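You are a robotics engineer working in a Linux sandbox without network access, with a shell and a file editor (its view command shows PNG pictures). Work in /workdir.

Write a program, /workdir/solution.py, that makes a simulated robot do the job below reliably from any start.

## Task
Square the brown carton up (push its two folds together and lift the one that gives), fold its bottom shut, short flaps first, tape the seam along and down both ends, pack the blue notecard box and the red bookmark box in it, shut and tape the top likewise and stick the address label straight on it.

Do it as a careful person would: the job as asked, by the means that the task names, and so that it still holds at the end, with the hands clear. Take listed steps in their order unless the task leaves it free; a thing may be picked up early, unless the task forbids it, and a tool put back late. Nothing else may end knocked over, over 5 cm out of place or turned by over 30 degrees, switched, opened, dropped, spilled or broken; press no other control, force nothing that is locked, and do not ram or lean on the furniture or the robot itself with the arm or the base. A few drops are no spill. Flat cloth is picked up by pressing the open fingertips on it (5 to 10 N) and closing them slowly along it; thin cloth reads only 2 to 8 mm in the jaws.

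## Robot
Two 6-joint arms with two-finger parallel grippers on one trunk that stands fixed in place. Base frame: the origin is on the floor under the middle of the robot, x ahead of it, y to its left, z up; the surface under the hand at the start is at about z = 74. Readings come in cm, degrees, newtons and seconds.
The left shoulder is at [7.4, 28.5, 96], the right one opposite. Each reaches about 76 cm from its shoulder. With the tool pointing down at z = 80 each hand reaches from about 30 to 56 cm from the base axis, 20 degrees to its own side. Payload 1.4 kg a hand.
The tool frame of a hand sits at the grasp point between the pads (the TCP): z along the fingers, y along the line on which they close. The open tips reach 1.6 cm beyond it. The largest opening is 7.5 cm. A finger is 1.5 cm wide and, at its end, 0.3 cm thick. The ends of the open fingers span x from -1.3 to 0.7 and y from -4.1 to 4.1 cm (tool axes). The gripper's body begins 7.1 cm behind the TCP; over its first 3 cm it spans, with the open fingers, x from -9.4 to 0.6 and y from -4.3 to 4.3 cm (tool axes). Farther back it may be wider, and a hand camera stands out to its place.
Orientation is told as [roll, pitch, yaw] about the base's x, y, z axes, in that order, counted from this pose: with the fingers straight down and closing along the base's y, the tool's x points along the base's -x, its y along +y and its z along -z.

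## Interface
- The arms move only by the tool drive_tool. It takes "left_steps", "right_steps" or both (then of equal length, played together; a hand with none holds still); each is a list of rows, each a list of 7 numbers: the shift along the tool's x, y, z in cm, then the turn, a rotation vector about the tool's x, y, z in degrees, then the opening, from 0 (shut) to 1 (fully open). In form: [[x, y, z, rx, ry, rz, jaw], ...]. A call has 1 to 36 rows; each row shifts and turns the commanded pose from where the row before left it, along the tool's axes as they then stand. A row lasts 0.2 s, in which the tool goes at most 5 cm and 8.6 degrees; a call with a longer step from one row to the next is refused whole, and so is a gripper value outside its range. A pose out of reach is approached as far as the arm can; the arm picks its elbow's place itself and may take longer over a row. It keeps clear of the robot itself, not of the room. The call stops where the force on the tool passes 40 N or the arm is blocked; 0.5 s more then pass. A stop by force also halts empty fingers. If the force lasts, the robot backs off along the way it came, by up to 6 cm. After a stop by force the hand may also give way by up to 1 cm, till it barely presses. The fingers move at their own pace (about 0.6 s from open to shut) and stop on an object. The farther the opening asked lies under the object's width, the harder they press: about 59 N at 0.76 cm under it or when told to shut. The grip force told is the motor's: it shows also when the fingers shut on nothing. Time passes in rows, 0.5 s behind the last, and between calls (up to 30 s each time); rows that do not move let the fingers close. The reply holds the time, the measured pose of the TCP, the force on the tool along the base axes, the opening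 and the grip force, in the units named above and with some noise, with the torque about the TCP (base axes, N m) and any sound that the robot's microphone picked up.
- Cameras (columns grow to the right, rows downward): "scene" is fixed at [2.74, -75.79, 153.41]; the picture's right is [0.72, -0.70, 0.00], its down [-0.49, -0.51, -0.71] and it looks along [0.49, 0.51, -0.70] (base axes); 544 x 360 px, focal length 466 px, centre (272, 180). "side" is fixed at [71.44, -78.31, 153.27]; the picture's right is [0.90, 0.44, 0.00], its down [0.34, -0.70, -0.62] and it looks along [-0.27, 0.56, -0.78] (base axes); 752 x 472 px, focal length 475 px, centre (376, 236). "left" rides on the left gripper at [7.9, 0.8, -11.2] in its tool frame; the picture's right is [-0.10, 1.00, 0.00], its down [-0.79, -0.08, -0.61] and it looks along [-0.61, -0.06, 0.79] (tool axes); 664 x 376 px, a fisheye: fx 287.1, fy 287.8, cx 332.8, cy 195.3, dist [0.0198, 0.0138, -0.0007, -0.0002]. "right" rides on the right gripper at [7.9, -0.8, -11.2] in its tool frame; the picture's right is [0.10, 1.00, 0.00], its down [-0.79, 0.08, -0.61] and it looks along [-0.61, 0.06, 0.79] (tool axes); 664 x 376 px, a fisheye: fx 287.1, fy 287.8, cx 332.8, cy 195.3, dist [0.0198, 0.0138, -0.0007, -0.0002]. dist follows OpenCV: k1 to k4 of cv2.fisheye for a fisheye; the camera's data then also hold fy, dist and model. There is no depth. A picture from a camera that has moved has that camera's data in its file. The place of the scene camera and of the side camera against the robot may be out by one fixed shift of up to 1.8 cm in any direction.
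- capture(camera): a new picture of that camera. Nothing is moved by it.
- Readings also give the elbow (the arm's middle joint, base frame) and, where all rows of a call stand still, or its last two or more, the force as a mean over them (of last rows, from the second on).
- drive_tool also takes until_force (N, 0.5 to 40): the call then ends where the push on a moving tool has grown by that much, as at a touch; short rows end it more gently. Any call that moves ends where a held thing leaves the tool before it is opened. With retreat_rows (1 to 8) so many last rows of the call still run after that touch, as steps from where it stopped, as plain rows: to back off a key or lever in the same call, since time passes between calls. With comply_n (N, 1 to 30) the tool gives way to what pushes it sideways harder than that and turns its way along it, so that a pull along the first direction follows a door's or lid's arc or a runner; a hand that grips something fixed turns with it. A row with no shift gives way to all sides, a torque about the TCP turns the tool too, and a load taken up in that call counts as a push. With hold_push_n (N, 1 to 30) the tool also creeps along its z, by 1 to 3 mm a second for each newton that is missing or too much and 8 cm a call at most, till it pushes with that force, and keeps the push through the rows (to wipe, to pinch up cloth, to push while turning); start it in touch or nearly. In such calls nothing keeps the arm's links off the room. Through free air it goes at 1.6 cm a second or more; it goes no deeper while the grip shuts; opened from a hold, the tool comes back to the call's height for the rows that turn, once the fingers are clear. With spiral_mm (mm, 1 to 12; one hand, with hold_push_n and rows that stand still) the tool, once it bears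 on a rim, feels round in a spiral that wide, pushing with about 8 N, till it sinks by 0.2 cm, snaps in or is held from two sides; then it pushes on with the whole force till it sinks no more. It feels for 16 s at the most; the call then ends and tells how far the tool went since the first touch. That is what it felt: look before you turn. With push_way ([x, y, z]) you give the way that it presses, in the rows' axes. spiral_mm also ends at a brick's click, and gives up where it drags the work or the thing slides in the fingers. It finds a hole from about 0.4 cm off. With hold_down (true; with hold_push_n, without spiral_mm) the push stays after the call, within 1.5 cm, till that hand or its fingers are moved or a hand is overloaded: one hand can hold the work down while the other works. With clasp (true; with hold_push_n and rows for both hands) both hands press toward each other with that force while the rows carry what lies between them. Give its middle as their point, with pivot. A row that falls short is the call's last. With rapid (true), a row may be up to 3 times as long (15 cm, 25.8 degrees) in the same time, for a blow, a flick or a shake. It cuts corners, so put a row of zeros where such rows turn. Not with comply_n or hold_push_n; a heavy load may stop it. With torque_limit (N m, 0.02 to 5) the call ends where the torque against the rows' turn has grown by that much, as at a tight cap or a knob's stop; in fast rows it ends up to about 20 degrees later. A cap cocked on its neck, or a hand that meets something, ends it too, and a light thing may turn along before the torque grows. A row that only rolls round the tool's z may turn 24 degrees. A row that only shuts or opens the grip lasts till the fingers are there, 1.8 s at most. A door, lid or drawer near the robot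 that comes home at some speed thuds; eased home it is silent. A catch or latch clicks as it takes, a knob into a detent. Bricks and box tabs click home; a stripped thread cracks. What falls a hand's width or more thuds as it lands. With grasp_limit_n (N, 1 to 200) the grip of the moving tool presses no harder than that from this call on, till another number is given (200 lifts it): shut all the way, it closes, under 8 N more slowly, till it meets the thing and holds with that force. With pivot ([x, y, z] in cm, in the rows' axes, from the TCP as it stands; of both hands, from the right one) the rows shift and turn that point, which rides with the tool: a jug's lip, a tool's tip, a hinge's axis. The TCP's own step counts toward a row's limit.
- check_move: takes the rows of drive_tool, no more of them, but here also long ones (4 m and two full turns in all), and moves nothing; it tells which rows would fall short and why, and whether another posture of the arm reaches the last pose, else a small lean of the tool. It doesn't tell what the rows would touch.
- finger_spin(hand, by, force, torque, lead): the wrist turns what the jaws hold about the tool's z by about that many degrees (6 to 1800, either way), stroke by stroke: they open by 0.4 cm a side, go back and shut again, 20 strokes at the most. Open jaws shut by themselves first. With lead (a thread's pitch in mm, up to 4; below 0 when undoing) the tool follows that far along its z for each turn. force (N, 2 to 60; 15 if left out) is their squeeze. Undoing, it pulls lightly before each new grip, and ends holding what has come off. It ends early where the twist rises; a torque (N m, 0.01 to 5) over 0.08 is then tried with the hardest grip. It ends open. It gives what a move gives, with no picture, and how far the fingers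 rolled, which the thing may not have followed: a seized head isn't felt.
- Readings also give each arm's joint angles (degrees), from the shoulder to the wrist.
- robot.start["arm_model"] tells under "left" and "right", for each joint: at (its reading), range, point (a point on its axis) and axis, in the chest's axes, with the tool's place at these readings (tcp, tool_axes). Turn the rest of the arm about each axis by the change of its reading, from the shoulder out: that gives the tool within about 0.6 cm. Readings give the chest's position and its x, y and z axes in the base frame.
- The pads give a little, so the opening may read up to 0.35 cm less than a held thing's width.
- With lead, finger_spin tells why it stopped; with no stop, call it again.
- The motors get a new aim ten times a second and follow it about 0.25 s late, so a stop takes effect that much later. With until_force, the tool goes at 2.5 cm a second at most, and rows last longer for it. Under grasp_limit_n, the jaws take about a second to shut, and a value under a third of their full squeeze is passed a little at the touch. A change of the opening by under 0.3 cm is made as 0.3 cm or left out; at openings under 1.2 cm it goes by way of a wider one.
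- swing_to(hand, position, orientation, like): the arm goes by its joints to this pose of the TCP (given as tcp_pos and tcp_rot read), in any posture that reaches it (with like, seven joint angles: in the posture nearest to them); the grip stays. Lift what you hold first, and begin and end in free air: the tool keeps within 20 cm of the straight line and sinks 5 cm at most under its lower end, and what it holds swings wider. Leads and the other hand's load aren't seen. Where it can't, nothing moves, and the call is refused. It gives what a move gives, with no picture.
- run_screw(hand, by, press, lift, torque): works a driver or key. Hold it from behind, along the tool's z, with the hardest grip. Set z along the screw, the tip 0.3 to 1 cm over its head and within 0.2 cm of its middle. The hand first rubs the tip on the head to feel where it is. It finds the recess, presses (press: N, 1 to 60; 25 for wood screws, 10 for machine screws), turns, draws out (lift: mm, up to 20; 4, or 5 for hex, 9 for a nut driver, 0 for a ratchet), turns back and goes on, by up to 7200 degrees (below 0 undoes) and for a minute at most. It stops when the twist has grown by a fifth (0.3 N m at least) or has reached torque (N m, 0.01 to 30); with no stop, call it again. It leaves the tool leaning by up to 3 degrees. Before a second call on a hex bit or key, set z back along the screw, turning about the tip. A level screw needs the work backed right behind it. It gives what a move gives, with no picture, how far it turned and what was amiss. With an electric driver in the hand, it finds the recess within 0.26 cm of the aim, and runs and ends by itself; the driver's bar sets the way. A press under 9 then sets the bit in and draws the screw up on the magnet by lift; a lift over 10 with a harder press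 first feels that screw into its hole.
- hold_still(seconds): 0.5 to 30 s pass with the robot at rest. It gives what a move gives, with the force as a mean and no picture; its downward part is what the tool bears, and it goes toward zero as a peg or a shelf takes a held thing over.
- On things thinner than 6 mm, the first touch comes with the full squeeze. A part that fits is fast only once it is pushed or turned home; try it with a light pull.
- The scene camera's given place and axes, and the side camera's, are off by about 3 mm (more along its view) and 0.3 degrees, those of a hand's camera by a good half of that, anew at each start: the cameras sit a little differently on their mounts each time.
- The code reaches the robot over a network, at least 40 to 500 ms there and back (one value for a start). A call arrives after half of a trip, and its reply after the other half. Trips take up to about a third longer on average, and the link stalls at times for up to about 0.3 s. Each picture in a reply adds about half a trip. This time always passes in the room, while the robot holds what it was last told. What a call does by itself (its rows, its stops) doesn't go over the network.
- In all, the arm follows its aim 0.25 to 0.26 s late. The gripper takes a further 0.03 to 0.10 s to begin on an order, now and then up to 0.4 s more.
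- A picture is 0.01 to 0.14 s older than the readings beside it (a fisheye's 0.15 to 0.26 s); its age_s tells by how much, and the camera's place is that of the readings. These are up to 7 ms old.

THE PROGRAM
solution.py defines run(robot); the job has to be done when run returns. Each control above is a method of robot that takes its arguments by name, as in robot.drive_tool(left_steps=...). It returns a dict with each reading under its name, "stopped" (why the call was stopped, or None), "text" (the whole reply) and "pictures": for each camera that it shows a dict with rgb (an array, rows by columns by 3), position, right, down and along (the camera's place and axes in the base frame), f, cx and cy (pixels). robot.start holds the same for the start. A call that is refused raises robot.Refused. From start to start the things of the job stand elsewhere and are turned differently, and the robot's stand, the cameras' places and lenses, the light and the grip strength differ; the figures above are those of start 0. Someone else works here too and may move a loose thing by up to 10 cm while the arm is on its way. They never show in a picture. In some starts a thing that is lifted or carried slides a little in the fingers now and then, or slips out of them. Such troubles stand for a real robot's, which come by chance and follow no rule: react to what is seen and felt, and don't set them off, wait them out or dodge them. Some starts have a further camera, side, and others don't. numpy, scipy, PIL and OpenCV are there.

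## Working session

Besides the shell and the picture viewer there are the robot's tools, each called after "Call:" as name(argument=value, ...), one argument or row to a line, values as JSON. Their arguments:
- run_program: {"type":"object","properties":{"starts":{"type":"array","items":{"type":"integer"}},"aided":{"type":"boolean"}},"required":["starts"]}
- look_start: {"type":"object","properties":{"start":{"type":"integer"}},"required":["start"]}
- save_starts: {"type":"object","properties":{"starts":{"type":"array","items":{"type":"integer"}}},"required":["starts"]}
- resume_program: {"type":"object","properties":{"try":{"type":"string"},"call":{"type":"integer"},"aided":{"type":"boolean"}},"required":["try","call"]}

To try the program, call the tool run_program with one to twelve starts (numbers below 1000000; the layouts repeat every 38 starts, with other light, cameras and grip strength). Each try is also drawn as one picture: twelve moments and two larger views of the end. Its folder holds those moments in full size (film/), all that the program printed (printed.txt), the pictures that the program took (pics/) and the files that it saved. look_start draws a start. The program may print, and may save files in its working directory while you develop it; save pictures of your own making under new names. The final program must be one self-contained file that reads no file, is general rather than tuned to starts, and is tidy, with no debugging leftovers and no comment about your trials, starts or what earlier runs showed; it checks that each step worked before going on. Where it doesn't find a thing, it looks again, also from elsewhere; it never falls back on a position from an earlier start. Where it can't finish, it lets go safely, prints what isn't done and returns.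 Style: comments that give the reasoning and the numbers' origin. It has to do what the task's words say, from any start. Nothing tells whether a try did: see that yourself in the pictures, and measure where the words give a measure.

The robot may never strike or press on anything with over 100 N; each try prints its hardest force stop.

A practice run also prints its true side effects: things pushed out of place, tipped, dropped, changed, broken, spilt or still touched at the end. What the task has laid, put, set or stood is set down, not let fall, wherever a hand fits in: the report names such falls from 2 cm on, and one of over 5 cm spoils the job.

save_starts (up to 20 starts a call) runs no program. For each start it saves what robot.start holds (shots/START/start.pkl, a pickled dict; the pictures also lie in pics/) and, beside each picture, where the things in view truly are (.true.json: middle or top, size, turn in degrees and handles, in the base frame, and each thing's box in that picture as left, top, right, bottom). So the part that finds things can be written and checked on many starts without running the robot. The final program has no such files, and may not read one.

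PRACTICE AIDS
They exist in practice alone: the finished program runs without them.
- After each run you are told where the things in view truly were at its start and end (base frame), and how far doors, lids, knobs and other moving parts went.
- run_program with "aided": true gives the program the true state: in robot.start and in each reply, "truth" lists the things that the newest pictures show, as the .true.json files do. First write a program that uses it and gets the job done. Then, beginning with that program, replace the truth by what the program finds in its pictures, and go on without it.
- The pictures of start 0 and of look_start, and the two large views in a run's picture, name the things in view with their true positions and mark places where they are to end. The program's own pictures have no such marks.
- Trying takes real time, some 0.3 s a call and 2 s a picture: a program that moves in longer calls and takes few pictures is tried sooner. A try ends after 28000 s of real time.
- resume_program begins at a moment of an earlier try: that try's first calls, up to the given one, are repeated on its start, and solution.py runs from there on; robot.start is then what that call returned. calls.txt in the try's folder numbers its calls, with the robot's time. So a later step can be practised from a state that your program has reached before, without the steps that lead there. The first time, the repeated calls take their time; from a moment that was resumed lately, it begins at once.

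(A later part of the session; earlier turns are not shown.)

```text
truly, at the start (base frame, cm): brown carton middle [50.7, -16.5, 74.2], turned -105.0 degrees; blue notecard box middle [47.1, 4.5, 75.6], turned 78.0 degrees; brown carton inside top [46.6, -15.5, 81.6], turned -105.0 degrees; red bookmark box middle [47.5, 20.5, 75.3], turned 161.0 degrees; address label middle [56.7, 9.0, 81.5], turned -90.0 degrees; brown carton front bottom flap middle [42.5, -14.3, 74.2], turned to 0.0 degrees (shut 90.0, open 0.0); brown carton back bottom flap middle [38.7, -28.3, 75.1], turned to 0.0 degrees (shut 90.0, open 0.0); brown carton left bottom flap middle [43.7, -11.3, 74.8], turned to 0.0 degrees (shut 90.0, open 0.0); brown carton right bottom flap middle [38.3, -31.6, 74.4], turned to -0.0 degrees (shut 90.0, open 0.0); brown carton back wall middle [46.9, -30.5, 75.1], turned to 178.0 degrees (shut 90.0, open 0.0); brown carton left wall middle [51.5, -13.4, 74.8], turned to 2.0 degrees (shut 90.0, open 0.0); brown carton right wall middle [46.1, -33.7, 74.4], turned to 2.0 degrees (shut 90.0, open 0.0); teal stream sample card middle [50.1, 68.2, 75.7], turned -89.0 degrees; brown carton left top flap middle [59.4, -15.5, 74.8], turned to 0.0 degrees (shut 90.0, open 0.0); brown carton front top flap middle [58.9, -18.7, 74.2], turned to 0.0 degrees (shut 90.0, open 0.0); brown carton back top flap middle [55.2, -32.7, 75.1], turned to 0.0 degrees (shut 90.0, open 0.0)
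truly, at the end (base frame, cm): brown carton middle [47.4, -12.5, 79.0], turned -49.0 degrees; address label middle [39.1, -19.7, 84.0], turned -140.0 degrees; brown carton back wall middle [36.4, -22.5, 79.0], turned to 91.7 degrees (shut 90.0, open 0.0); brown carton back top flap middle [39.2, -20.1, 83.8], turned to 90.3 degrees (shut 90.0, open 0.0); brown carton right top flap middle [46.4, -22.9, 83.4], turned to 90.0 degrees (shut 90.0, open 0.0); brown carton left top flap middle [37.4, -12.2, 83.4], turned to 90.0 degrees (shut 90.0, open 0.0); brown carton back bottom flap middle [39.2, -20.1, 74.2], turned to 90.0 degrees (shut 90.0, open 0.0); brown carton left wall middle [34.9, -9.4, 79.0], turned to 88.3 degrees (shut 90.0, open 0.0); brown carton right wall middle [48.8, -25.7, 79.0], turned to 88.3 degrees (shut 90.0, open 0.0); brown carton front top flap middle [44.6, -15.0, 83.8], turned to 90.3 degrees (shut 90.0, open 0.0); red tape gun middle [49.5, -52.7, 76.9], turned 10.0 degrees
truly, parts that move: brown carton front bottom flap turns from 90 (shut) to 0 (open) degrees: 0 at the start, -0.6 to 90.3 on the way, 90 at the end; brown carton back bottom flap turns from 90 (shut) to 0 (open) degrees: 0 at the start, -29.7 to 90.3 on the way, 90 at the end; brown carton left bottom flap turns from 90 (shut) to 0 (open) degrees: 0 at the start, -18.3 to 145.4 on the way, 89.7 at the end; brown carton right bottom flap turns from 90 (shut) to 0 (open) degrees: -0 at the start, -1.5 to 144.9 on the way, 89.7 at the end; brown carton back wall turns from 90 (shut) to 0 (open) degrees: 178 at the start, 77.7 to 178 on the way, 91.7 at the end; brown carton left wall turns from 90 (shut) to 0 (open) degrees: 2 at the start, 2 to 102.3 on the way,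 88.3 at the end; brown carton right wall turns from 90 (shut) to 0 (open) degrees: 2 at the start, 2 to 102.3 on the way, 88.3 at the end; brown carton left top flap turns from 90 (shut) to 0 (open) degrees: 0 at the start, -18.4 to 138.4 on the way, 90 at the end

start 163: the program ran to its end; ended at 1279 s after 638 calls; force stops 0; side effects: none; picture: runs/117_start163/film.png
truly, at the start (base frame, cm): brown carton middle [47.6, -9.9, 74.2], turned -76.0 degrees; blue notecard box middle [46.8, 6.8, 75.6], turned 94.0 degrees; brown carton inside top [43.5, -11.0, 81.6], turned -76.0 degrees; red bookmark box middle [48.9, 16.4, 75.3], turned 67.0 degrees; address label middle [60.9, 9.0, 81.5], turned -76.0 degrees; brown carton front bottom flap middle [39.3, -12.0, 74.2], turned to 0.0 degrees (shut 90.0, open 0.0); brown carton left bottom flap middle [38.9, -8.8, 74.8], turned to 0.0 degrees (shut 90.0, open 0.0); brown carton back bottom flap middle [42.8, -26.1, 75.1], turned to 0.0 degrees (shut 90.0, open 0.0); brown carton left wall middle [46.8, -6.8, 74.8], turned to 2.0 degrees (shut 90.0, open 0.0); brown carton back wall middle [51.1, -24.0, 75.1], turned to 178.0 degrees (shut 90.0, open 0.0); brown carton right wall middle [51.9, -27.2, 74.4], turned to 2.0 degrees (shut 90.0, open 0.0); brown carton left top flap middle [54.7, -4.8, 74.8], turned to 0.0 degrees (shut 90.0, open 0.0); brown carton front top flap middle [55.8, -7.9, 74.2], turned to 0.0 degrees (shut 90.0, open 0.0); brown carton back top flap middle [59.4, -21.9, 75.1], turned to 0.0 degrees (shut 90.0, open 0.0); red tape gun middle [49.5, -47.6, 76.9], turned 10.0 degrees; label feeder middle [64.3, 9.8, 77.7], turned -76.0 degrees
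truly, at the end (base frame, cm): brown carton middle [49.6, -12.7, 79.0], turned -49.0 degrees; address label middle [41.8, -19.9, 84.0], turned -140.0 degrees; brown carton back wall middle [38.5, -22.6, 79.0], turned to 91.0 degrees (shut 90.0, open 0.0); brown carton back top flap middle [41.3, -20.2, 83.8], turned to 90.2 degrees (shut 90.0, open 0.0); brown carton left top flap middle [39.6, -12.3, 83.4], turned to 89.9 degrees (shut 90.0, open 0.0); brown carton back bottom flap middle [41.3, -20.2, 74.2], turned to 90.0 degrees (shut 90.0, open 0.0); brown carton right top flap middle [48.6, -23.0, 83.4], turned to 89.9 degrees (shut 90.0, open 0.0); brown carton left wall middle [37.1, -9.6, 79.0], turned to 89.0 degrees (shut 90.0, open 0.0); red tape gun middle [49.6, -47.6, 76.9], turned 9.0 degrees; brown carton right wall middle [51.1, -25.7, 79.0], turned to 89.0 degrees (shut 90.0, open 0.0); brown carton front top flap middle [46.8, -15.1, 83.8], turned to 90.2 degrees (shut 90.0, open 0.0)
truly, parts that move: brown carton front bottom flap turns from 90 (shut) to 0 (open) degrees: 0 at the start, -0.6 to 90.3 on the way, 90 at the end; brown carton left bottom flap turns from 90 (shut) to 0 (open) degrees: 0 at the start, -18.6 to 141.2 on the way, 89.7 at the end; brown carton back bottom flap turns from 90 (shut) to 0 (open) degrees: 0 at the start, -26.8 to 90.3 on the way, 90 at the end; brown carton left wall turns from 90 (shut) to 0 (open) degrees: 2 at the start, 2 to 100 on the way, 89 at the end; brown carton back wall turns from 90 (shut) to 0 (open) degrees: 178 at the start, 80 to 178 on the way, 91 at the end; brown carton right wall turns from 90 (shut) to 0 (open) degrees: 2 at the start, 2 to 100 on the way, 89 at the end; brown carton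 left top flap turns from 90 (shut) to 0 (open) degrees: 0 at the start, -18.6 to 137.9 on the way, 89.9 at the end; brown carton front top flap turns from 90 (shut) to 0 (open) degrees: 0 at the start, -14.6 to 90.3 on the way, 90.2 at the end

start 164: the program ran to its end; ended at 1481 s after 698 calls; force stops 0; side effects: none; picture: runs/117_start164/film.png
truly, at the start (base frame, cm): brown carton middle [50.4, -13.4, 74.2], turned -80.0 degrees; blue notecard box middle [43.4, 7.5, 75.6], turned -165.0 degrees; brown carton inside top [46.3, -14.1, 81.6], turned -80.0 degrees; red bookmark box middle [48.6, 22.7, 75.3], turned 41.0 degrees; address label middle [67.6, 11.2, 81.5], turned -121.0 degrees; brown carton left bottom flap middle [41.9, -11.5, 74.8], turned to 0.0 degrees (shut 90.0, open 0.0); brown carton front bottom flap middle [42.0, -14.8, 74.2], turned to 0.0 degrees (shut 90.0, open 0.0); brown carton back bottom flap middle [44.4, -29.1, 75.1], turned to 0.0 degrees (shut 90.0, open 0.0); brown carton left wall middle [49.9, -10.1, 74.8], turned to 2.0 degrees (shut 90.0, open 0.0); brown carton right bottom flap middle [45.4, -32.2, 74.4], turned to -0.0 degrees (shut 90.0, open 0.0); brown carton back wall middle [52.8, -27.6, 75.1], turned to 178.0 degrees (shut 90.0, open 0.0); brown carton left top flap middle [57.9, -8.8, 74.8], turned to 0.0 degrees (shut 90.0, open 0.0); brown carton right wall middle [53.4, -30.9, 74.4], turned to 2.0 degrees (shut 90.0, open 0.0); brown carton front top flap middle [58.8, -11.9, 74.2], turned to 0.0 degrees (shut 90.0, open 0.0); brown carton back top flap middle [61.2, -26.2, 75.1], turned to 0.0 degrees (shut 90.0, open 0.0); brown carton right top flap middle [61.4,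 -29.5, 74.4], turned to -0.0 degrees (shut 90.0, open 0.0)
truly, at the end (base frame, cm): brown carton middle [51.8, -9.9, 79.0], turned -51.0 degrees; address label middle [67.6, 11.2, 81.5], turned -121.0 degrees; brown carton back wall middle [40.6, -19.6, 79.0], turned to 91.5 degrees (shut 90.0, open 0.0); brown carton back top flap middle [43.4, -17.3, 83.8], turned to 90.3 degrees (shut 90.0, open 0.0); brown carton back bottom flap middle [43.4, -17.3, 74.2], turned to 90.0 degrees (shut 90.0, open 0.0); brown carton right top flap middle [50.6, -20.2, 83.4], turned to 90.0 degrees (shut 90.0, open 0.0); brown carton left top flap middle [41.8, -9.3, 83.4], turned to 90.0 degrees (shut 90.0, open 0.0)
truly, parts that move: brown carton left bottom flap turns from 90 (shut) to 0 (open) degrees: 0 at the start, -28.4 to 143 on the way, 89.7 at the end; brown carton front bottom flap turns from 90 (shut) to 0 (open) degrees: 0 at the start, -0.9 to 90.3 on the way, 90 at the end; brown carton back bottom flap turns from 90 (shut) to 0 (open) degrees: 0 at the start, -13 to 90.3 on the way, 90 at the end; brown carton left wall turns from 90 (shut) to 0 (open) degrees: 2 at the start, 2 to 103.4 on the way, 88.5 at the end; brown carton right bottom flap turns from 90 (shut) to 0 (open) degrees: -0 at the start, -0.6 to 146.2 on the way, 89.7 at the end; brown carton back wall turns from 90 (shut) to 0 (open) degrees: 178 at the start, 76.6 to 178 on the way, 91.5 at the end; brown carton left top flap turns from 90 (shut) to 0 (open) degrees: 0 at the start, -8.6 to 136.6 on the way, 90 at the end; brown carton right wall turns from 90 (shut) to 0 (open) degrees: 2 at the start, 2 to 103.4 on the way, 88.5 at the end
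Trying again: the left hand cannot reach [56. 20. 86.]
Trying again: stopped in row 22 (right hand): the held thing left the tool; the commanded pose is now the measured one
Trying again: there is no room to move the tape gun
Trying again: there is no room to move the tape gun
Trying again: there is no room to move the tape gun
Trying again: there is no room to move the tape gun
Trying again: there is no room to move the tape gun
Stopped: there is no room to move the tape gun. Not done: taping the top, sticking the label on, pressing the label down, putting the tape gun back, checking the label.
```

```bash
cd /workdir; cat src/50_carry.py; cat runs/117_start156/printed.txt | head; ls runs/117_start156/film runs/117_start164/film
```

```text
# ---------------------------------------------------------------- picking and placing

@dataclass
class Grip:
    """The TCP's pose in a thing's own frame, with the jaws' opening before and width after.

    Pads that close askew stand wider by the excess, unless the thing twists into line with them.
    """
    place: np.ndarray
    turn: np.ndarray
    opening: float
    width: float
    excess: float = 0.0

    def holds(self, width):
        return -0.7 < width - self.width < self.excess + 0.7

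    def aim(self, thing, jaw=0, force=(0, 0, 0), contact=(0, 0, 0)):
        return Aim(thing.place + thing.turn @ self.place, thing.turn @ self.turn, jaw, vec(force),
                   (vec(contact) - self.place) @ self.turn)

    def held(self, thing, tool):
        turn = tool.turn @ self.turn.T
        return replace(thing, place=tool.place - turn @ self.place, turn=turn)

    def showing(self, thing, tool):
        """The same grip, with the thing where it is seen to be."""
        return replace(self, place=(tool.place - thing.place) @ thing.turn, turn=thing.turn.T @ tool.turn)

    def load(self, thing):
        if thing.name == GUN.name:
            weight, centre, balls = GUN_WEIGHT, vec(3.25, 0, 0), GUN_BALLS
        else:
            x, y, radius = thing.size / 2 - (1, 1, 0)
            weight, centre, balls = 0.6, np.zeros(3), vec(list(product((-x, x), (-y, 0, y), [0], [radius])))
        return Load(weight, (centre - self.place) @ self.turn,
                    np.c_[(balls[:, :3] - self.place) @ self.turn, balls[:, 3]])


def handle_grip(camera_side, tilt, back=6, lean=0):
    """Across the gun's handle of 2.2 by 3.5 cm, the fingers tilting towards the roll and leaning about the handle."""
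    turn = turned(X * lean) @ axes(vec(sin(tilt), 0, -cos(tilt)), camera_side * X)
    width, across = 3.5 if abs(lean) == 90 else 2.2, 2.2 * abs(cos(lean)) + 3.5 * abs(sin(lean))
    return Grip(vec(-back, -1.7, -0.2), turn, 0.7 if across < 3 else 0.8, width, across - width)


def clears_roll(grip):
    balls, gun = hand_balls(grip.opening), GUN_BALLS[5:]
    return gap_between((grip.place + balls[:, :3] @ grip.turn.T, balls[:, 3]), (gun[:, :3], gun[:, 3])) > 0.2


GUN_WEIGHT = 4.3
# Four balls for the handle, one for the neck; the rest are the roll and the nose.
GUN_BALLS = vec([(x, -1.7, 0, 1.8) for x in (-13.7, -10.7, -7.7, -4.7)] + [(-1.7, -2.6, 0, 2.5)]
                + [(3.75 + 3 * cos(a), 0.85 + 3 * sin(a), z, 2.4) for a in range(0, 360, 60) for z in (-0.8, 0.8)]
                + [(13.3, -4.1, -1, 2.2), (13.3, -4.1, 1, 2.2), (10.3, -3.6, 0, 2.5)])
TAPING = handle_grip(1, 15)
# Upright and close to the roll is best; the other grips are for a gun that lies far off or has fallen.
FETCHING = [handle_grip(side, tilt, back, lean) for lean, back, tilt, side
            in product((0, 90, -90, 180, 20, -20, 35, -35), (6, 10), (20, -15, 45, -30), (-1, 1))]
FETCHING = [grip for grip in FETCHING if clears_roll(grip)]
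# Across the roll's faces, from wherever neither handle nor roller is in the hand's way.
FETCHING += [Grip(ROLL + 4.4 * level(whence), axes(-level(whence), level(whence + side)), 1, 5.1)
             for whence, side in product((0, 30, 60, 90, 120, 150, 255, 285), (90, -90))]


def box_grips(thing, tilts=(0, 15, 30, 45)):
    """From above across the width, the fingertips 1.6 cm down its sides."""
    width, _, height = thing.size
    return [Grip(Z * height / 2, pointing(towards, tilt), (width + 1.9) / OPENING, width)
            for tilt in tilts for towards in (90, -90)]


def ease_of_grip(work, hand, thing, grip):
    aim = grip.aim(thing, grip.opening)
    balls, way = hand_balls(grip.opening), {hand: [aim, aim.lifted(9)]}
    if (aim.place[2] + balls[:, :3] @ aim.turn[2] - balls[:, 3]).min() < TABLE - 0.6:
        return -9
    # Fingers may pass close by a neighbour; 1.5 cm more keeps that from ruling the choice.
    room = work.ease(thing, **way) + 1.5
    # That does not go for the carton's standing flaps, on which the hand would land.
    low = [other for other in {**work.things, thing.name: thing}.values() if other is not work.carton or other.corner < 20]
    return room if room < NO_ROOM else min(room, work.ease(*low, **way))


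def pick(work, hand, name, plan):
    """Grip the thing as plan(thing) says. Returns the grip, with the thing not yet lifted."""
    arms = work.arms
    for _ in range(3):
        thing = work.things[name]
        grip = plan(thing)
        over = grip.aim(thing, grip.opening).lifted(9)
        # Held as for taping, the camera would be past the roll, which it has to see.
        work.travel(**{hand: over.shifted(5 * thing.turn[:, 0] * (grip is TAPING))})
        found = work.find(thing, work.picture(hand, *work.eyes.fixed))
        if alike(found, thing, 2, 12):
            break
    else:
        raise Failed(f"the {name} does not stay where it was seen")
    if not alike(arms.aim[hand], over, 6, 5):
        # It took a look from all round to be sure of it.
        work.travel(**{hand: over})
    aim = grip.aim(found, grip.opening)
    for step, stage in ((2, aim.lifted(5)), (1.5, aim)):
        arms.move(step=step, **{hand: stage})
        check(arms.short_of(hand, stage) < 2, f"the {hand} hand has met something on its way to the {name}")
    # Someone may have moved the thing while the hand came down. The hand now hides most of it.
    there = work.fit(found, work.picture(hand, *work.eyes.fixed), spread=(0.5, 0.5, 2), share=0.03)
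    check(there and np.linalg.norm(there.place - found.place) < 1.2, f"the {name} has been moved")
    # The small boxes are light card: 14 N carries them and leaves them whole.
    width = arms.grip(hand, 0, grasp_limit_n=200 if name == GUN.name else 14)
    check(grip.holds(width), f"the {hand} hand has missed the {name}")
    work.homes.setdefault(name, found)
    work.carried[hand], arms.load[hand] = (found, grip), grip.load(found)
    return grip


def seated(work, hand, thing, grip):
    """The grip as the cameras now show it: a thing may have slid or turned between the pads."""
    arms = work.arms
    arms.load[hand] = replace(arms.load[hand], balls=Load().balls)
    views, tool = work.picture(*HANDS, *work.eyes.fixed), arms.measured(hand)

    def slid(change):
        return grip.held(thing, Aim(tool.place + tool.turn @ (change * (1, 0, 1)), tool.turn @ turned(change * Y)))

    # The arm hides most of it. By chance alone a slide gains up to 60 points a cm in such pictures, a turn 150.
    fits = [(unmoved := grip.held(thing, tool), 0)]
    sights = work.sights(unmoved, views)
    for turn, chance in ((0, 60), (4, 150)):
        fit = best_fit(sights, slid, vec(0.5, turn, 0.5))
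        fits.append((fit, chance * max(1, np.linalg.norm(fit.place - unmoved.place))))
    grip = grip.showing(max(fits, key=lambda fit: score(sights, fit[0]) - fit[1])[0], tool)
    arms.load[hand] = grip.load(thing)
    return grip


def put(work, hand, thing, grip, opening=None):
    """Lower the thing from above its place and let go."""
    arms = work.arms
    arms.move(step=1, **{hand: grip.aim(thing).shifted(-0.1 * Z)})
    check(grip.holds(arms.width(hand)), f"the {thing.name} is no longer in the {hand} hand")
    work.unload(hand)
    arms.move(**{hand: grip.aim(thing)})
    arms.grip(hand, opening or grip.opening, grasp_limit_n=200)
    arms.move(step=1.5, **{hand: arms.aim[hand].lifted(9)})
    work.note(thing)


# How high things are carried: just over the boxes.
LOW = 4


def skimming(work, hand, thing, grip, first, last):
    """Aims that take the held thing from one aim to another with its lowest point just over the table."""
    ends = [grip.held(thing, aim).place for aim in (first, last)]
    balls, way = grip.load(thing).balls, []
    # Turning joint by joint keeps the wrist within its range.
    turns = Posture(work.arms.mount[hand], np.linspace(*(work.arms.joints(hand, aim) for aim in (first, last)), 16)).turn
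    for place, turn in zip(np.linspace(*ends, 16), turns):
        place = place + turn @ grip.turn.T @ grip.place
        way.append(Aim(vec(*place[:2], TABLE + LOW - (balls[:, :3] @ turn[2] - balls[:, 3]).min()), turn, 0))
    return way + [way[-1].towards(last, k) for k in (0.5, 1)]


def carry(work, hand, name, way):
    """Go that way if it is free, and gently: what slips out then falls least far, and stays where it falls."""
    q = work.arms.joints(hand, way[1:])
    if slack(q).min() > 2 and work.arms.clearance(hand, q, work.boxes(name)).min() > 0.5:
        work.arms.move(step=2.2, turn=5.5, **{hand: way})
    else:
        work.travel(name, **{hand: way[-1]})


def shift(work, hand, name, places, grips):
    """Take the thing to the first of the places that suits, and return that place."""
    def plan(thing):
        nonlocal goal
        usable = [(grip, room) for grip in grips if (room := ease_of_grip(work, hand, thing, grip)) > NO_ROOM]
        # Pads that close askew to a thing's faces may twist it, so such grips come last.
        pairs = sorted(product(places, usable), key=lambda c: np.abs(c[1][0].turn[:, 1]).max() < 0.99)
        goal, (grip, _) = choose(f"move the {name}", pairs,
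                                 lambda c: min(c[1][1], ease_of_grip(work, hand, c[0], c[1][0])), ample=1.5)
        return grip

    goal = None
    grip = pick(work, hand, name, plan)
    thing = work.things[name]
    work.arms.move(step=1, **{hand: grip.aim(thing).shifted(LOW * Z)})
    carry(work, hand, name, skimming(work, hand, thing, grip, grip.aim(thing), grip.aim(goal).shifted(LOW * Z)))
    put(work, hand, goal, grip)
    return goal


def gun_places(work, yaws):
    """Free places for the gun to the right of the work."""
    places = (laid(GUN, work.edge + x, y, yaw) for yaw, y, x in product(yaws, range(-61, -42, 3), (15, 12, 18, 21)))
    return [place for place in places if work.gap_round(place, "carton") > 2]


def tilted(gun, edge, angle):
    """The lying gun tilted onto that edge of it, which is given as a direction in its own frame."""
    turn = gun.turn @ turned(cross(Z, edge) * angle)
    return replace(gun, turn=turn, place=vec(*gun.place[:2], TABLE - (GUN_BALLS[:, :3] @ turn[2] - GUN_BALLS[:, 3]).min()))


def gun_stages(work):
    """Postures in which the gun can be let go of on its way, each with the one that it then rests in.

    To be turned over it is stood on its roll and roller in between. Held by its faces it cannot be
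    laid quite flat, and settles by itself as the fingers leave.
    """
    flats = [place for yaw in range(0, 360, 30) for place in gun_places(work, [yaw])[2::8]]
    stable = flats + [tilted(flat, *how) for how in ((level(39.5), 90), (Y, 180)) for flat in flats]
    stable += [laid(work.things[GUN.name], *flat.place[:2], flat.yaw) for flat in flats]
    return [*zip(stable, stable),
            *((tilted(flat, edge, angle), flat) for angle, edge in product((25, 45), (Y, -Y)) for flat in flats)]


def next_places(work, goals, room):
    """Of the places that one grip can take the gun to, those from which the fewest more lead to a goal."""
    def grips_at(gun):
        reached = slack(work.arms.joints("right", [grip.aim(gun) for grip in FETCHING])) > 0
        return {k for k in np.flatnonzero(reached) if ease_of_grip(work, "right", gun, FETCHING[k]) > room}

    now, places, stages = grips_at(work.things[GUN.name]), goals, None
    while now and places:
        arriving = set().union(*map(grips_at, places))
        if arriving & now:
            return places
        stages = [(stage, grips_at(resting)) for stage, resting in gun_stages(work)] if stages is None else stages
        places = [stage for stage, leaving in stages if leaving & arriving]
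        stages = [(stage, leaving) for stage, leaving in stages if not leaving & arriving]
    return []


def bring_gun(work, goals):
    """Bring the gun from however it lies to one of the goals, in stages where one grip will not do."""
    for _ in range(6):
        if any(alike(work.things[GUN.name], goal, 2, 6) for goal in goals):
            return
        places = next_places(work, goals[:12], 0.7) or next_places(work, goals[:12], NO_ROOM)
        if shift(work, "right", GUN.name, places, FETCHING).turn[2, 2] < 0.99:
            work.look_for("right", GUN.name)
    raise Failed("the tape gun cannot be turned the right way")


def ready_places(work):
    """The wrist can roll far enough to take the gun for taping only if it lies turned to the left."""
    places = sorted(gun_places(work, (30, 38, 46)), key=lambda place: place.place[1])
    return [place for place in places if ease_of_grip(work, "right", place, TAPING) > 2.5]


def ready_gun(work):
    bring_gun(work, ready_places(work))


def clear_gun(work):
    """Lay the gun ready now if that takes it out of the way."""
    if any(place.place[1] < work.things[GUN.name].place[1] for place in ready_places(work)):
        ready_gun(work)


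def return_gun(work):
    bring_gun(work, [work.homes[GUN.name]])


def box_grip(work, thing, tilts=(0,)):
    return roomiest(box_grips(thing, tilts), partial(ease_of_grip, work, "left", thing))


def make_handy(work, name):
    """Move a box, where needed, to the left of the work and within reach of the upright left hand.

    One that the left hand can hardly take is first brought nearer by the right one.
    """
    def handiness(box):
        yield box.box().corners()[:, 1].min() - 9
        yield box_grip(packing, box)[1]

    def rate(place):
        yield work.over_table(place.box().corners()) + 0.5
        yield work.gap_round(place) - 1
        yield from handiness(place) if hand == "left" else [box_grip(work, place, (0, 15, 30))[1]]
        yield roomiest(grips, partial(ease_of_grip, work, hand, place))[1] + 0.5

    # The box will be taken with the open carton standing beside it.
    packing = work if work.carton.lower.any() else work.supposing(standing_carton((38, -5), 95, False))
    rooms = [roomiest(box_grips(work.things[name]), partial(ease_of_grip, work, hand, work.things[name]))[1]
             for hand in HANDS]
    for hand in ("left",) if rooms[0] > min(1, rooms[1]) else ("right", "left"):
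        thing = work.things[name]
        grips = [grip for grip in box_grips(thing) if ease_of_grip(work, hand, thing, grip) > 0]
        if (now := least(handiness(thing))) > 2:
            return
        spots = product(work.edge + np.arange(6, 26, 3), range(-8, 40, 3), thing.yaw + np.arange(-135, 181, 45))
        place, room = best_place(thing, spots, rate)
        if room > max(now + 0.8, 0):
            shift(work, hand, name, [place], grips)
    check(box_grip(work, work.things[name])[1] > NO_ROOM, f"there is no room to take the {name}")


def clear_goods(work):
    # The one farther left goes first, as it may be in the other's way.
    for name in sorted((good.name for good in GOODS), key=lambda name: -work.things[name].place[1]):
        make_handy(work, name)
Trying again: stopped in row 11 (right hand): the held thing left the tool; the commanded pose is now the measured one
Trying again: stopped in row 6 (right hand): the held thing left the tool; the commanded pose is now the measured one
Trying again: there is no room to move the tape gun
Trying again: there is no room to move the tape gun
Trying again: there is no room to move the tape gun
Trying again: there is no room to move the tape gun
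Stopped: there is no room to move the tape gun. Not done: taping the bottom, tipping the carton over, standing it upright, packing the blue notecard box, packing the red bookmark box, folding the top's short flaps, folding the top's long flaps, taping the top, sticking the label on, pressing the label down, putting the tape gun back, checking the label.
runs/117_start156/film:
00_0s.png
01_63s.png
02_128s.png
03_185s.png
04_256s.png
05_367s.png
06_541s.png
07_620s.png
08_676s.png
09_742s.png
10_840s.png
11_984s.png

runs/117_start164/film:
00_0s.png
01_90s.png
02_211s.png
03_384s.png
04_609s.png
05_733s.png
06_891s.png
07_1097s.png
08_1214s.png
09_1260s.png
10_1377s.png
11_1481s.png
```

View /workdir/runs/117_start156/film.png

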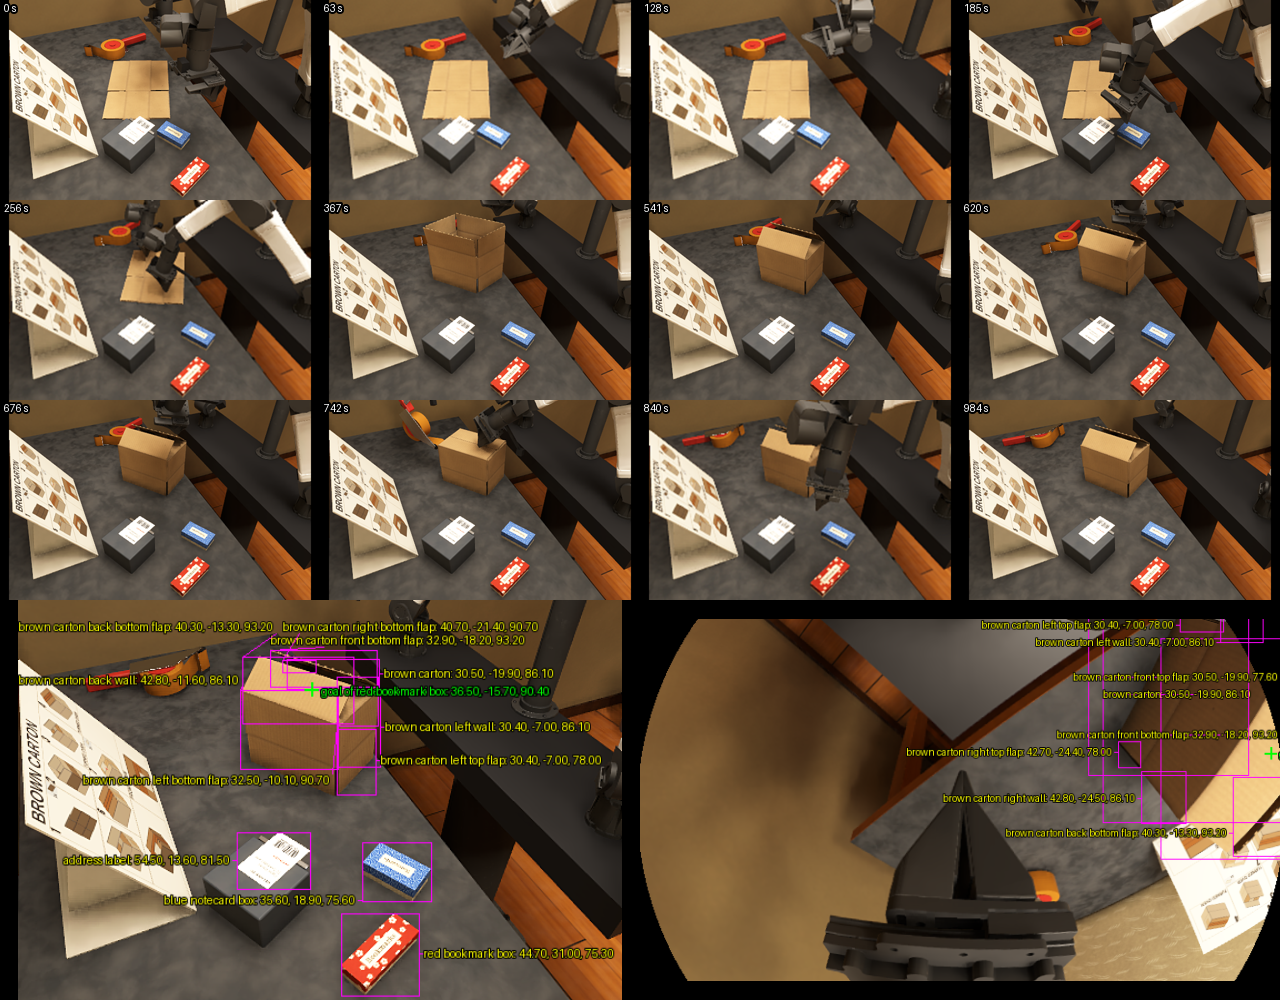

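View /workdir/runs/117_start164/film.png

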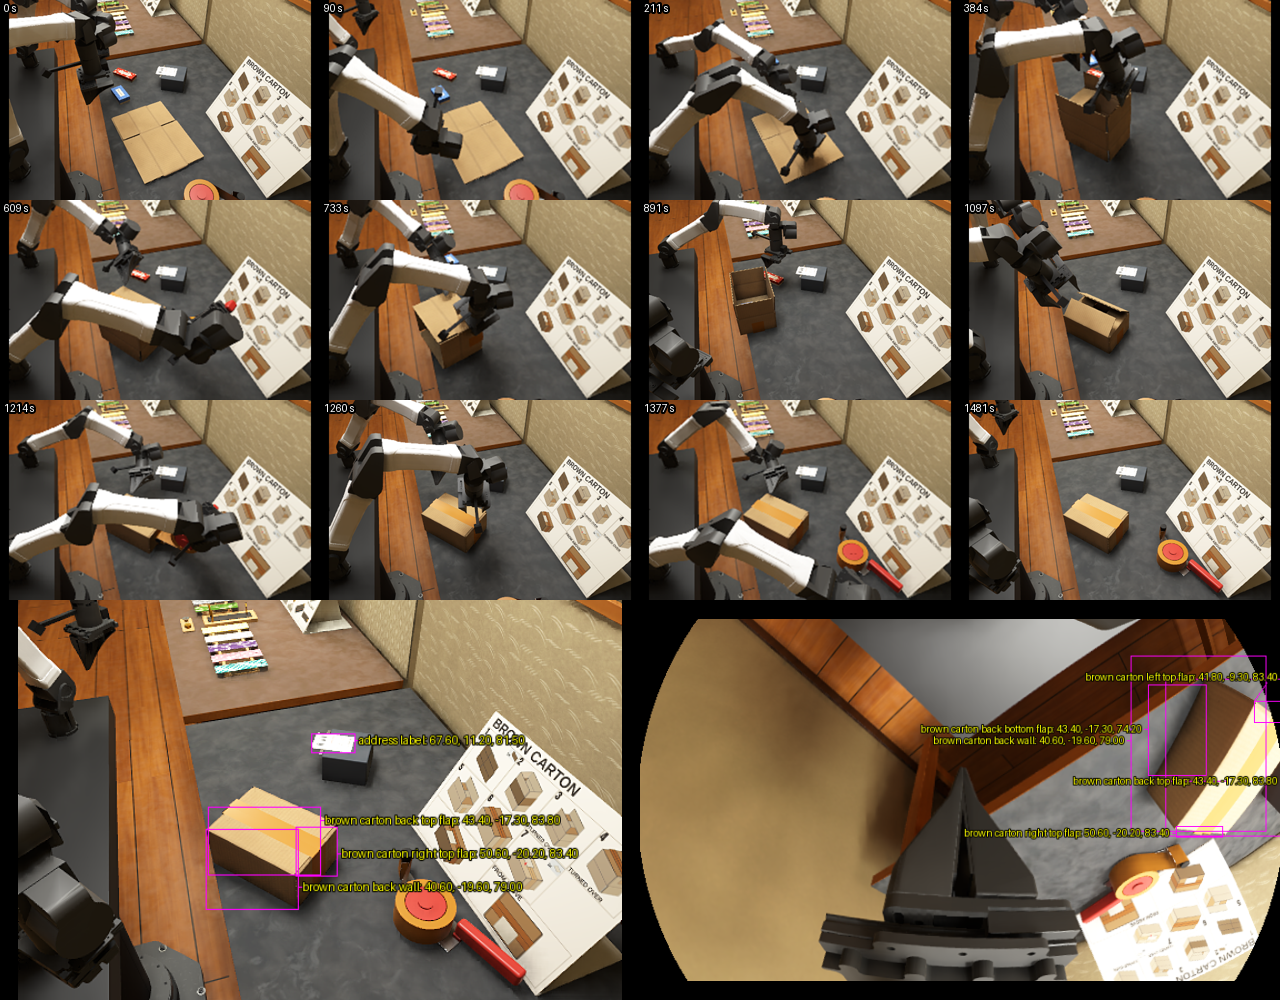

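```bash
cd /workdir; ls x dev | tr '\n' ' '; echo; tail -4 runs/117_start156/calls.txt | cut -c1-200; grep -n "left the tool" runs/117_start156/calls.txt runs/117_start164/calls.txt | cut -c1-250; ls runs/117_start164/pics | tail -8
```

```text
dev: __pycache__ all.sh build.py ch.py core.py cs.py data.py drift.py ed.py ends.py gaps.py gs.py gunhist.py harness.py hist.py jt.py lay.py layouts.pkl lib.py mock.py pinch.py plan.py seat.py seat2.py seat3.py sheet.py slips.py snd.py tab.py tab2.py tg.py th.py tr.py vv.py  x: e.py full.py 
446 978.6 s drive_tool
447 980.3 s drive_tool
448 981.9 s drive_tool
449 983.4 s drive_tool
692_side.json
692_side.png
695_scene.json
695_scene.png
696_side.json
696_side.png
699_right.json
699_right.png
```

```bash
cd /workdir && cat src/70_tape.py; sed -n '/^ROLL/,/^def standing/p' src/30_shapes.py | head -40; grep -n "GUN = " -B6 -A12 src/30_shapes.py
```

```text
# ---------------------------------------------------------------- taping

# In the gun's frame: the roller that presses the tape on.
ROLLER, ROLLER_RADIUS = vec(14.25, -5.15, 0), 1.1
# From the carton's middle to the roller's, when it runs on an end wall.
ON_WALL = (LENGTH + CARD) / 2 + ROLLER_RADIUS


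def gun_on(carton, along, up, lean):
    """The gun with its roller so far along and above the seam's middle, its handle leaning ahead."""
    d = level(carton.yaw)
    nose, back = -Z * cos(lean) - d * sin(lean), Z * sin(lean) - d * cos(lean)
    turn = np.c_[nose, back, cross(nose, back)]
    return replace(GUN, place=top_of(carton) + along * d + up * Z - turn @ ROLLER, turn=turn)


def rolling(carton, grip, steps):
    """Aims for steps of: along, up, lean, push along, push down."""
    return [grip.aim(gun_on(carton, along, up, lean), 0, ahead * level(carton.yaw) - down * Z, ROLLER)
            for along, up, lean, ahead, down in steps]


# The tape sticks from about 3.5 N on, and the joints' friction takes 1.5 N of each push. Round an edge
# the roller goes through the air; if it skips 5 cm of the way, the strip breaks off.
AT_THE_WALL = (-ON_WALL, -5, -35)
UP_THE_WALL = ((*AT_THE_WALL, 5.5, 0), (-ON_WALL, -2.2, -30, 5.5, 0))
OVER_THE_EDGE = ((-ON_WALL, -1.5, -25, 2, 0), (-ON_WALL, 1.3, -15, 0, -1), (-9.6, 1.3, -5, 0, 0))
ONTO_THE_TOP = (OVER_THE_EDGE[-1], (-9.6, 1.1, 0, 0, 7), (-4, 1.1, 10, 1, 7))
ALONG_THE_TOP = ((2, 1.1, 20, 1, 8), (8, 1.1, 30, 1, 8), (9.5, 1.1, 32, 1, 7))
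PAST_THE_END = ((10, 1.1, 33, 0, 1), (12.2, 1.1, 35, 0.5, 0))
ROUND_THE_END = (PAST_THE_END[-1], (12.4, -1.9, 44, 0, 1))
# On this wall the blade touches the tape once the gun leans by less than 40 degrees.
DOWN_THE_WALL = ((ON_WALL, -1.9, 47, -5, 2), (ON_WALL, -4, 48, -5, 2), (ON_WALL, -5.5, 48, -5, 2))
CUTTING = ((ON_WALL, -5.5, 40, -5, 0), (ON_WALL, -5.5, 32, -5, 0), (13.5, -5.5, 25, -3, 0), (16, -4, 25, 0, 0))
# A free length of 10 cm tears off at the blade.
TEARING = ((15, 7, 25, 0, 0),)
BEFORE_THE_WALL = (-16, -5, -35, 0, 0)
# Back over the carton, not past it: beside it the table may end.
GOING_BACK = ((15, 4, 25, 0, 0), (8, 4, 25, 0, 0), (0, 4, 15, 0, 0), (-9, 4, -5, 0, 0), (-15, 3, -20, 0, 0),
              (-16, -1, -30, 0, 0), BEFORE_THE_WALL)
FIRST_HALF = UP_THE_WALL + OVER_THE_EDGE + ONTO_THE_TOP
SECOND_HALF = ALONG_THE_TOP + PAST_THE_END + ROUND_THE_END + DOWN_THE_WALL + CUTTING + TEARING + GOING_BACK


def steadying(carton, hold, force=0.0):
    """The shut left fingers on the far flap, clear of the tape, against the gun's push on the last wall."""
    along, towards, tilt, roll = hold
    return tips_at(top_of(carton) + carton.turn @ vec(along, -5, 0.1), pointing(towards, tilt, roll), 0, -force * Z)


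# Ways to hold the left hand there: its heading, tilt and roll.
HOLDS = list(product((-105, -90), (72, 80), (-80, -45, 0)))
HOLDING_FORCE = 17
ACROSS_SEAM = (180, 50)


def hold_for(work, carton, alongs=(5, 7)):
    """The best way for the left hand to steady the carton while the gun passes, and the room left."""
    arms, load = work.arms, TAPING.load(GUN)
    way = rolling(carton, TAPING, SECOND_HALF)
    gun_arm = arms.commanded_balls("right", way, load)
    handle_end = vec([aim.place + aim.turn @ load.balls[0, :3] for aim in way])

    def rate(hold):
        steady = steadying(carton, hold, HOLDING_FORCE)
        yield slack(arms.joints("left", steady.shifted(4 * Z))) - 2
        yield work.ease(replace(carton, upper=SHUT), without=[GUN.name], loads={"right": load}, right=way, left=steady)
        # The robot lets the right fingers come no nearer than 5.2 cm to the left elbow.
        yield gap_between(arms.commanded_balls("left", [steady]), gun_arm).min() - 5.2
        # The handle swings out towards the left forearm, and meets it 10.4 cm from the middle of its widest part.
        left = Posture(arms.mount["left"], arms.joints("left", steady))
        yield np.linalg.norm(handle_end - (0.85 * left.forearm_root + 0.15 * left.knuckle), axis=1).min() - 10.4

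    return roomiest(((along, *hold) for along in alongs for hold in HOLDS), rate, 2.5)


def roll_on(work, grip, steps, holding):
    """Take the gun through the steps while the left hand takes up its push. Returns what was heard."""
    arms, d = work.arms, level(work.carton.yaw)
    arms.heard = ""
    # One call a step: the arms then catch up with their aims, and the roller cuts no corners.
    for aim in rolling(work.carton, grip, steps):
        arms.move(step=1, turn=4, right=aim, left=replace(holding, force=holding.force - 0.5 * (aim.force @ d) * d))
    return arms.heard


def roller_along(work, grip):
    gun = grip.held(GUN, work.arms.measured("right"))
    return (gun.place + gun.turn @ ROLLER - work.carton.place) @ level(work.carton.yaw)


def caught_up(work, grip, steps):
    """The steps, farther on by what the roller is behind the first: the tape's pull holds the soft arm back."""
    lag = np.clip(steps[0][0] - roller_along(work, grip), 0, 1.2)
    return [(along + lag, *rest) for along, *rest in steps]


def follow_wall(work, grip):
    """The push may have slid the carton along; the roller shows where its wall now is."""
    work.note(work.carton.slid((roller_along(work, grip) + ON_WALL) * level(work.carton.yaw)))


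def lay_tape(work, grip, pressing, hold):
    """Lay one strip from end wall to end wall. Tape that sticks and unwinds is heard to rip."""
    arms = work.arms
    # Only the table's friction, a quarter of this force at worst, holds the carton against the roller.
    pressing = replace(pressing, force=-22 * Z)
    for push in (5.5, 7):
        heard = roll_on(work, grip, [(*AT_THE_WALL, force, 0) for force in (1, push)], pressing)
        follow_wall(work, grip)
        if "rip" in heard:
            break
    roll_on(work, grip, UP_THE_WALL, pressing)
    follow_wall(work, grip)
    roll_on(work, grip, OVER_THE_EDGE, pressing)
    for step in caught_up(work, grip, ONTO_THE_TOP):
        roll_on(work, grip, [step], pressing)
        # A roller that is still beside the wall sinks as it is pressed down, and stays behind as it is pushed on.
        check(arms.short_of("right", *rolling(work.carton, grip, [step])) < 2.5, "the roller has not got onto the top")
    # From here on the tape holds the flaps down, and the left hand makes way for the gun.
    arms.move(left=[replace(pressing, force=np.zeros(3)), pressing.backed(6)])
    beside, steady = steadying(work.carton, hold), steadying(work.carton, hold, HOLDING_FORCE)
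    work.travel(GUN.name, left=beside.shifted(4 * Z))
    arms.move(step=1, left=[beside, steady])
    roll_on(work, grip, ALONG_THE_TOP, steady)
    roll_on(work, grip, [*caught_up(work, grip, ALONG_THE_TOP[-1:]), *PAST_THE_END], steady)
    roll_on(work, grip, [*caught_up(work, grip, ROUND_THE_END), *DOWN_THE_WALL], steady)
    if "snap" not in roll_on(work, grip, CUTTING, steady):
        roll_on(work, grip, TEARING, steady)
    back = rolling(work.carton, grip, GOING_BACK)
    arms.move(right=back, left=[beside] + [beside.backed(3).shifted(2 * Z)] * (len(back) - 1))


def tape_seam(work):
    # Pressed down nearer its corner, the carton turns more easily, so that is only for want of room.
    arms, (hold, room) = work.arms, hold_for(work, work.carton, [5])
    if room < 0.7:
        hold = hold_for(work, work.carton)[0]
    open_on, pressing = on_both_longs(work.carton, ACROSS_SEAM, 4, 35, 0), shutting(work.carton, ACROSS_SEAM, 4)
    grip = pick(work, "right", GUN.name, lambda gun: TAPING)
    work.travel(left=open_on.shifted(5 * Z))
    arms.move(step=1, left=[open_on, *pressing])
    work.note(replace(work.carton, upper=SHUT))
    parked, (ready,) = work.things[GUN.name], rolling(work.carton, grip, [BEFORE_THE_WALL])
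    arms.move(step=1, right=grip.aim(parked).shifted(LOW * Z))
    carry(work, "right", GUN.name, skimming(work, "right", GUN, grip, grip.aim(parked), ready))
    grip = seated(work, "right", GUN, grip)
    lay_tape(work, grip, pressing[-1], hold)
    carry(work, "right", GUN.name, skimming(work, "right", GUN, grip, grip.aim(parked), arms.aim["right"])[::-1])
    put(work, "right", parked, seated(work, "right", GUN, grip))


def bare_share(views, middle, way, steps):
    """The share of those steps along a face's middle line at which there is seen to be no tape.

    Against the card beside it, the tape is redder by 0.25 and yellower by 0.6 in log colour; where it
    glares it is pinker by 0.15 instead. Pixels that are overexposed or whiter than the card tell nothing.
    """
    across = np.arange(-6, 6.1, 0.25)
    points = middle + steps[:, None, None] * way[0] + across[:, None] * cross(*way)
    votes = np.zeros(len(steps))
    for view in views:
        colours, free = view.sample(points)
        hues, sides = -np.diff(tint_and_light(colours)[0], axis=-1), free & (np.abs(across) > 4)
        sharpness = (unit(view.place - middle) @ way[1] - 0.25) * view.focal[0] / np.linalg.norm(view.place - middle)
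        if sharpness > 0 and sides.sum() > 10:
            redder, yellower = np.moveaxis(hues - np.median(hues[sides], axis=0), -1, 0)
            taped = (redder > 0.08) | (yellower > 0.25) | (redder - yellower > 0.09)
            vote = np.where(taped, 2, -1.0 * (colours.max(axis=-1) < 245) * (yellower > -0.12))
            votes += sharpness * (vote * free)[:, np.abs(across) < 0.8].sum(axis=1)
    return (votes < 0).mean()


def gaps_in_tape(work):
    """The shares that lack tape: of the seam, and of the first 4 cm down each end wall."""
    carton, top, d = work.carton, top_of(work.carton), level(work.carton.yaw)
    ends = [(top + out * (LENGTH + CARD) / 2, out) for out in (d, -d)]
    views = [view for hand, (edge, out) in zip(HANDS, ends) for view in work.look_at(hand, edge, 20, (45, 60), out)]
    views += work.picture(*work.eyes.fixed)
    return [bare_share(views, top, (d, Z), np.arange(-10, 10, 0.25)),
            *(bare_share(views, edge, (-Z, out), np.arange(1.2, 4, 0.2)) for edge, out in ends)]
ROLL = vec(3.75, 0.85, 0)
# The roll, the handle, the tape on its way to the roller, and the plate that carries them.
GUN = Thing("tape gun", "gun", vec(30.7, 12.5, 5.8),
            [drum(*ROLL[:2], (-2.35, 2.45), 5.4), block((-15.25, -3), (-2.8, -0.6), (-1.75, 1.75)),
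             vec([(*xy, z) for xy in ((8.6, 3.2), (13.3, -5.7), (13.6, -5.6)) for z in (-2.35, 2.45)]),
             vec((-4, 2.7, -2.8), (7.5, 2.7, -2.8), (12, -3.7, -2.8), (-4, -3, -2.8))], Z * (TABLE + 2.9))
# What the roll looks like from above, however the gun lies: at least this patch.
ANY_ROLL = Thing(GUN.name, "gun", vec(9, 9, 2), [drum(0, 0, (-1, 1), 4.5)], Z * (TABLE + 4.3))
273-LABEL = replace(brick("label", "white", (6.4, 9.6, 0.02), height=7.5), size=vec(6.4, 9.6, 2.4))
274-FEEDER = brick("label feeder", None, (12, 11.8, 7.5))
275-# The leaflet leans back on a stand; its white lower margin is what is looked for.
276-LEAFLET_FOOT = brick("leaflet", "white", (1.5, 42, 1.5))
277-ROLL = vec(3.75, 0.85, 0)
278-# The roll, the handle, the tape on its way to the roller, and the plate that carries them.
279:GUN = Thing("tape gun", "gun", vec(30.7, 12.5, 5.8),
280-            [drum(*ROLL[:2], (-2.35, 2.45), 5.4), block((-15.25, -3), (-2.8, -0.6), (-1.75, 1.75)),
281-             vec([(*xy, z) for xy in ((8.6, 3.2), (13.3, -5.7), (13.6, -5.6)) for z in (-2.35, 2.45)]),
282-             vec((-4, 2.7, -2.8), (7.5, 2.7, -2.8), (12, -3.7, -2.8), (-4, -3, -2.8))], Z * (TABLE + 2.9))
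283-# What the roll looks like from above, however the gun lies: at least this patch.
284-ANY_ROLL = Thing(GUN.name, "gun", vec(9, 9, 2), [drum(0, 0, (-1, 1), 4.5)], Z * (TABLE + 4.3))
```

```bash
cd /workdir && ls runs/117_start156/pics | tail -6; head -c 600 runs/117_start164/pics/696_side.json; echo; sed -n 1,30p dev/slips.py | cut -c1-200; python3 - <<'E'
import cv2,glob,numpy as np
ims=[]
for s in (156,164):
    f=sorted(glob.glob(f'runs/117_start{s}/pics/*_side.png'))[-1]; print(f); ims.append(cv2.imread(f))
cv2.imwrite('v/a.png',np.hstack(ims))
E
```

```text
450_right.json
450_right.png
453_scene.json
453_scene.png
454_side.json
454_side.png
{"position": [88.42, 49.36, 153.35], "right": [-0.8536, 0.5208, 0.0], "down": [0.3702, 0.6067, -0.7034], "along": [-0.3664, -0.6005, -0.7108], "f": 648.4, "cx": 376.0, "cy": 236.0, "age_s": 0.043}
"""slips.py RUN...: changes of a held thing's true pose in the tool frame"""
import sys,glob; sys.path.insert(0,'/workdir/dev')
import core; G=dict(vars(core)); exec(open('/workdir/dev/harness.py').read(),G); globals().update({k:v for k,v in G.items() if k[:2]!='__'})
for run in map(int,sys.argv[1:]):
  for d in sorted(glob.glob(f'/workdir/runs/{run:03d}_start*')):
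    start=d.split('start')[-1]; X=states(run,start); out=[]
    for hand,name,width in(('right','red tape gun',2.2),('left','blue notecard box',5.3),('left','red bookmark box',4.5)):
      last=None
      for n,(_,r,T,off,stt) in X.items():
        t=T.get(name); p=vec(r[hand+'_tcp_pos'])
        if not t: continue
        R=Rotation.from_euler('xyz',r[hand+'_tcp_rot'],degrees=True).as_matrix()@DOWN
        held=abs(r[hand+'_grip_width']-width)<0.35 and r[hand+'_gripper_force']>5 and (last or np.linalg.norm(vec(t['centre'])-p)<9)
        if held:
            rel=(vec(t['centre'])-p)@R
            if not last: t0=r['t']; out.append(f'\n  {name[:8]} #{n}')
            elif np.linalg.norm(rel-last[0])>0.9 and t['centre']!=last[1]: out.append(f"[#{n} +{r['t']-t0:.0f}s {f1(rel-last[0])}]")
            last=(rel,t['centre'])
        elif last: out.append(f"{r['t']-t0:.0f}s"+(' LOST' if r[hand+'_grip_width']<0.5 else '')); last=None
    print(run,start,*out)
runs/117_start156/pics/454_side.png
runs/117_start164/pics/696_side.png
```

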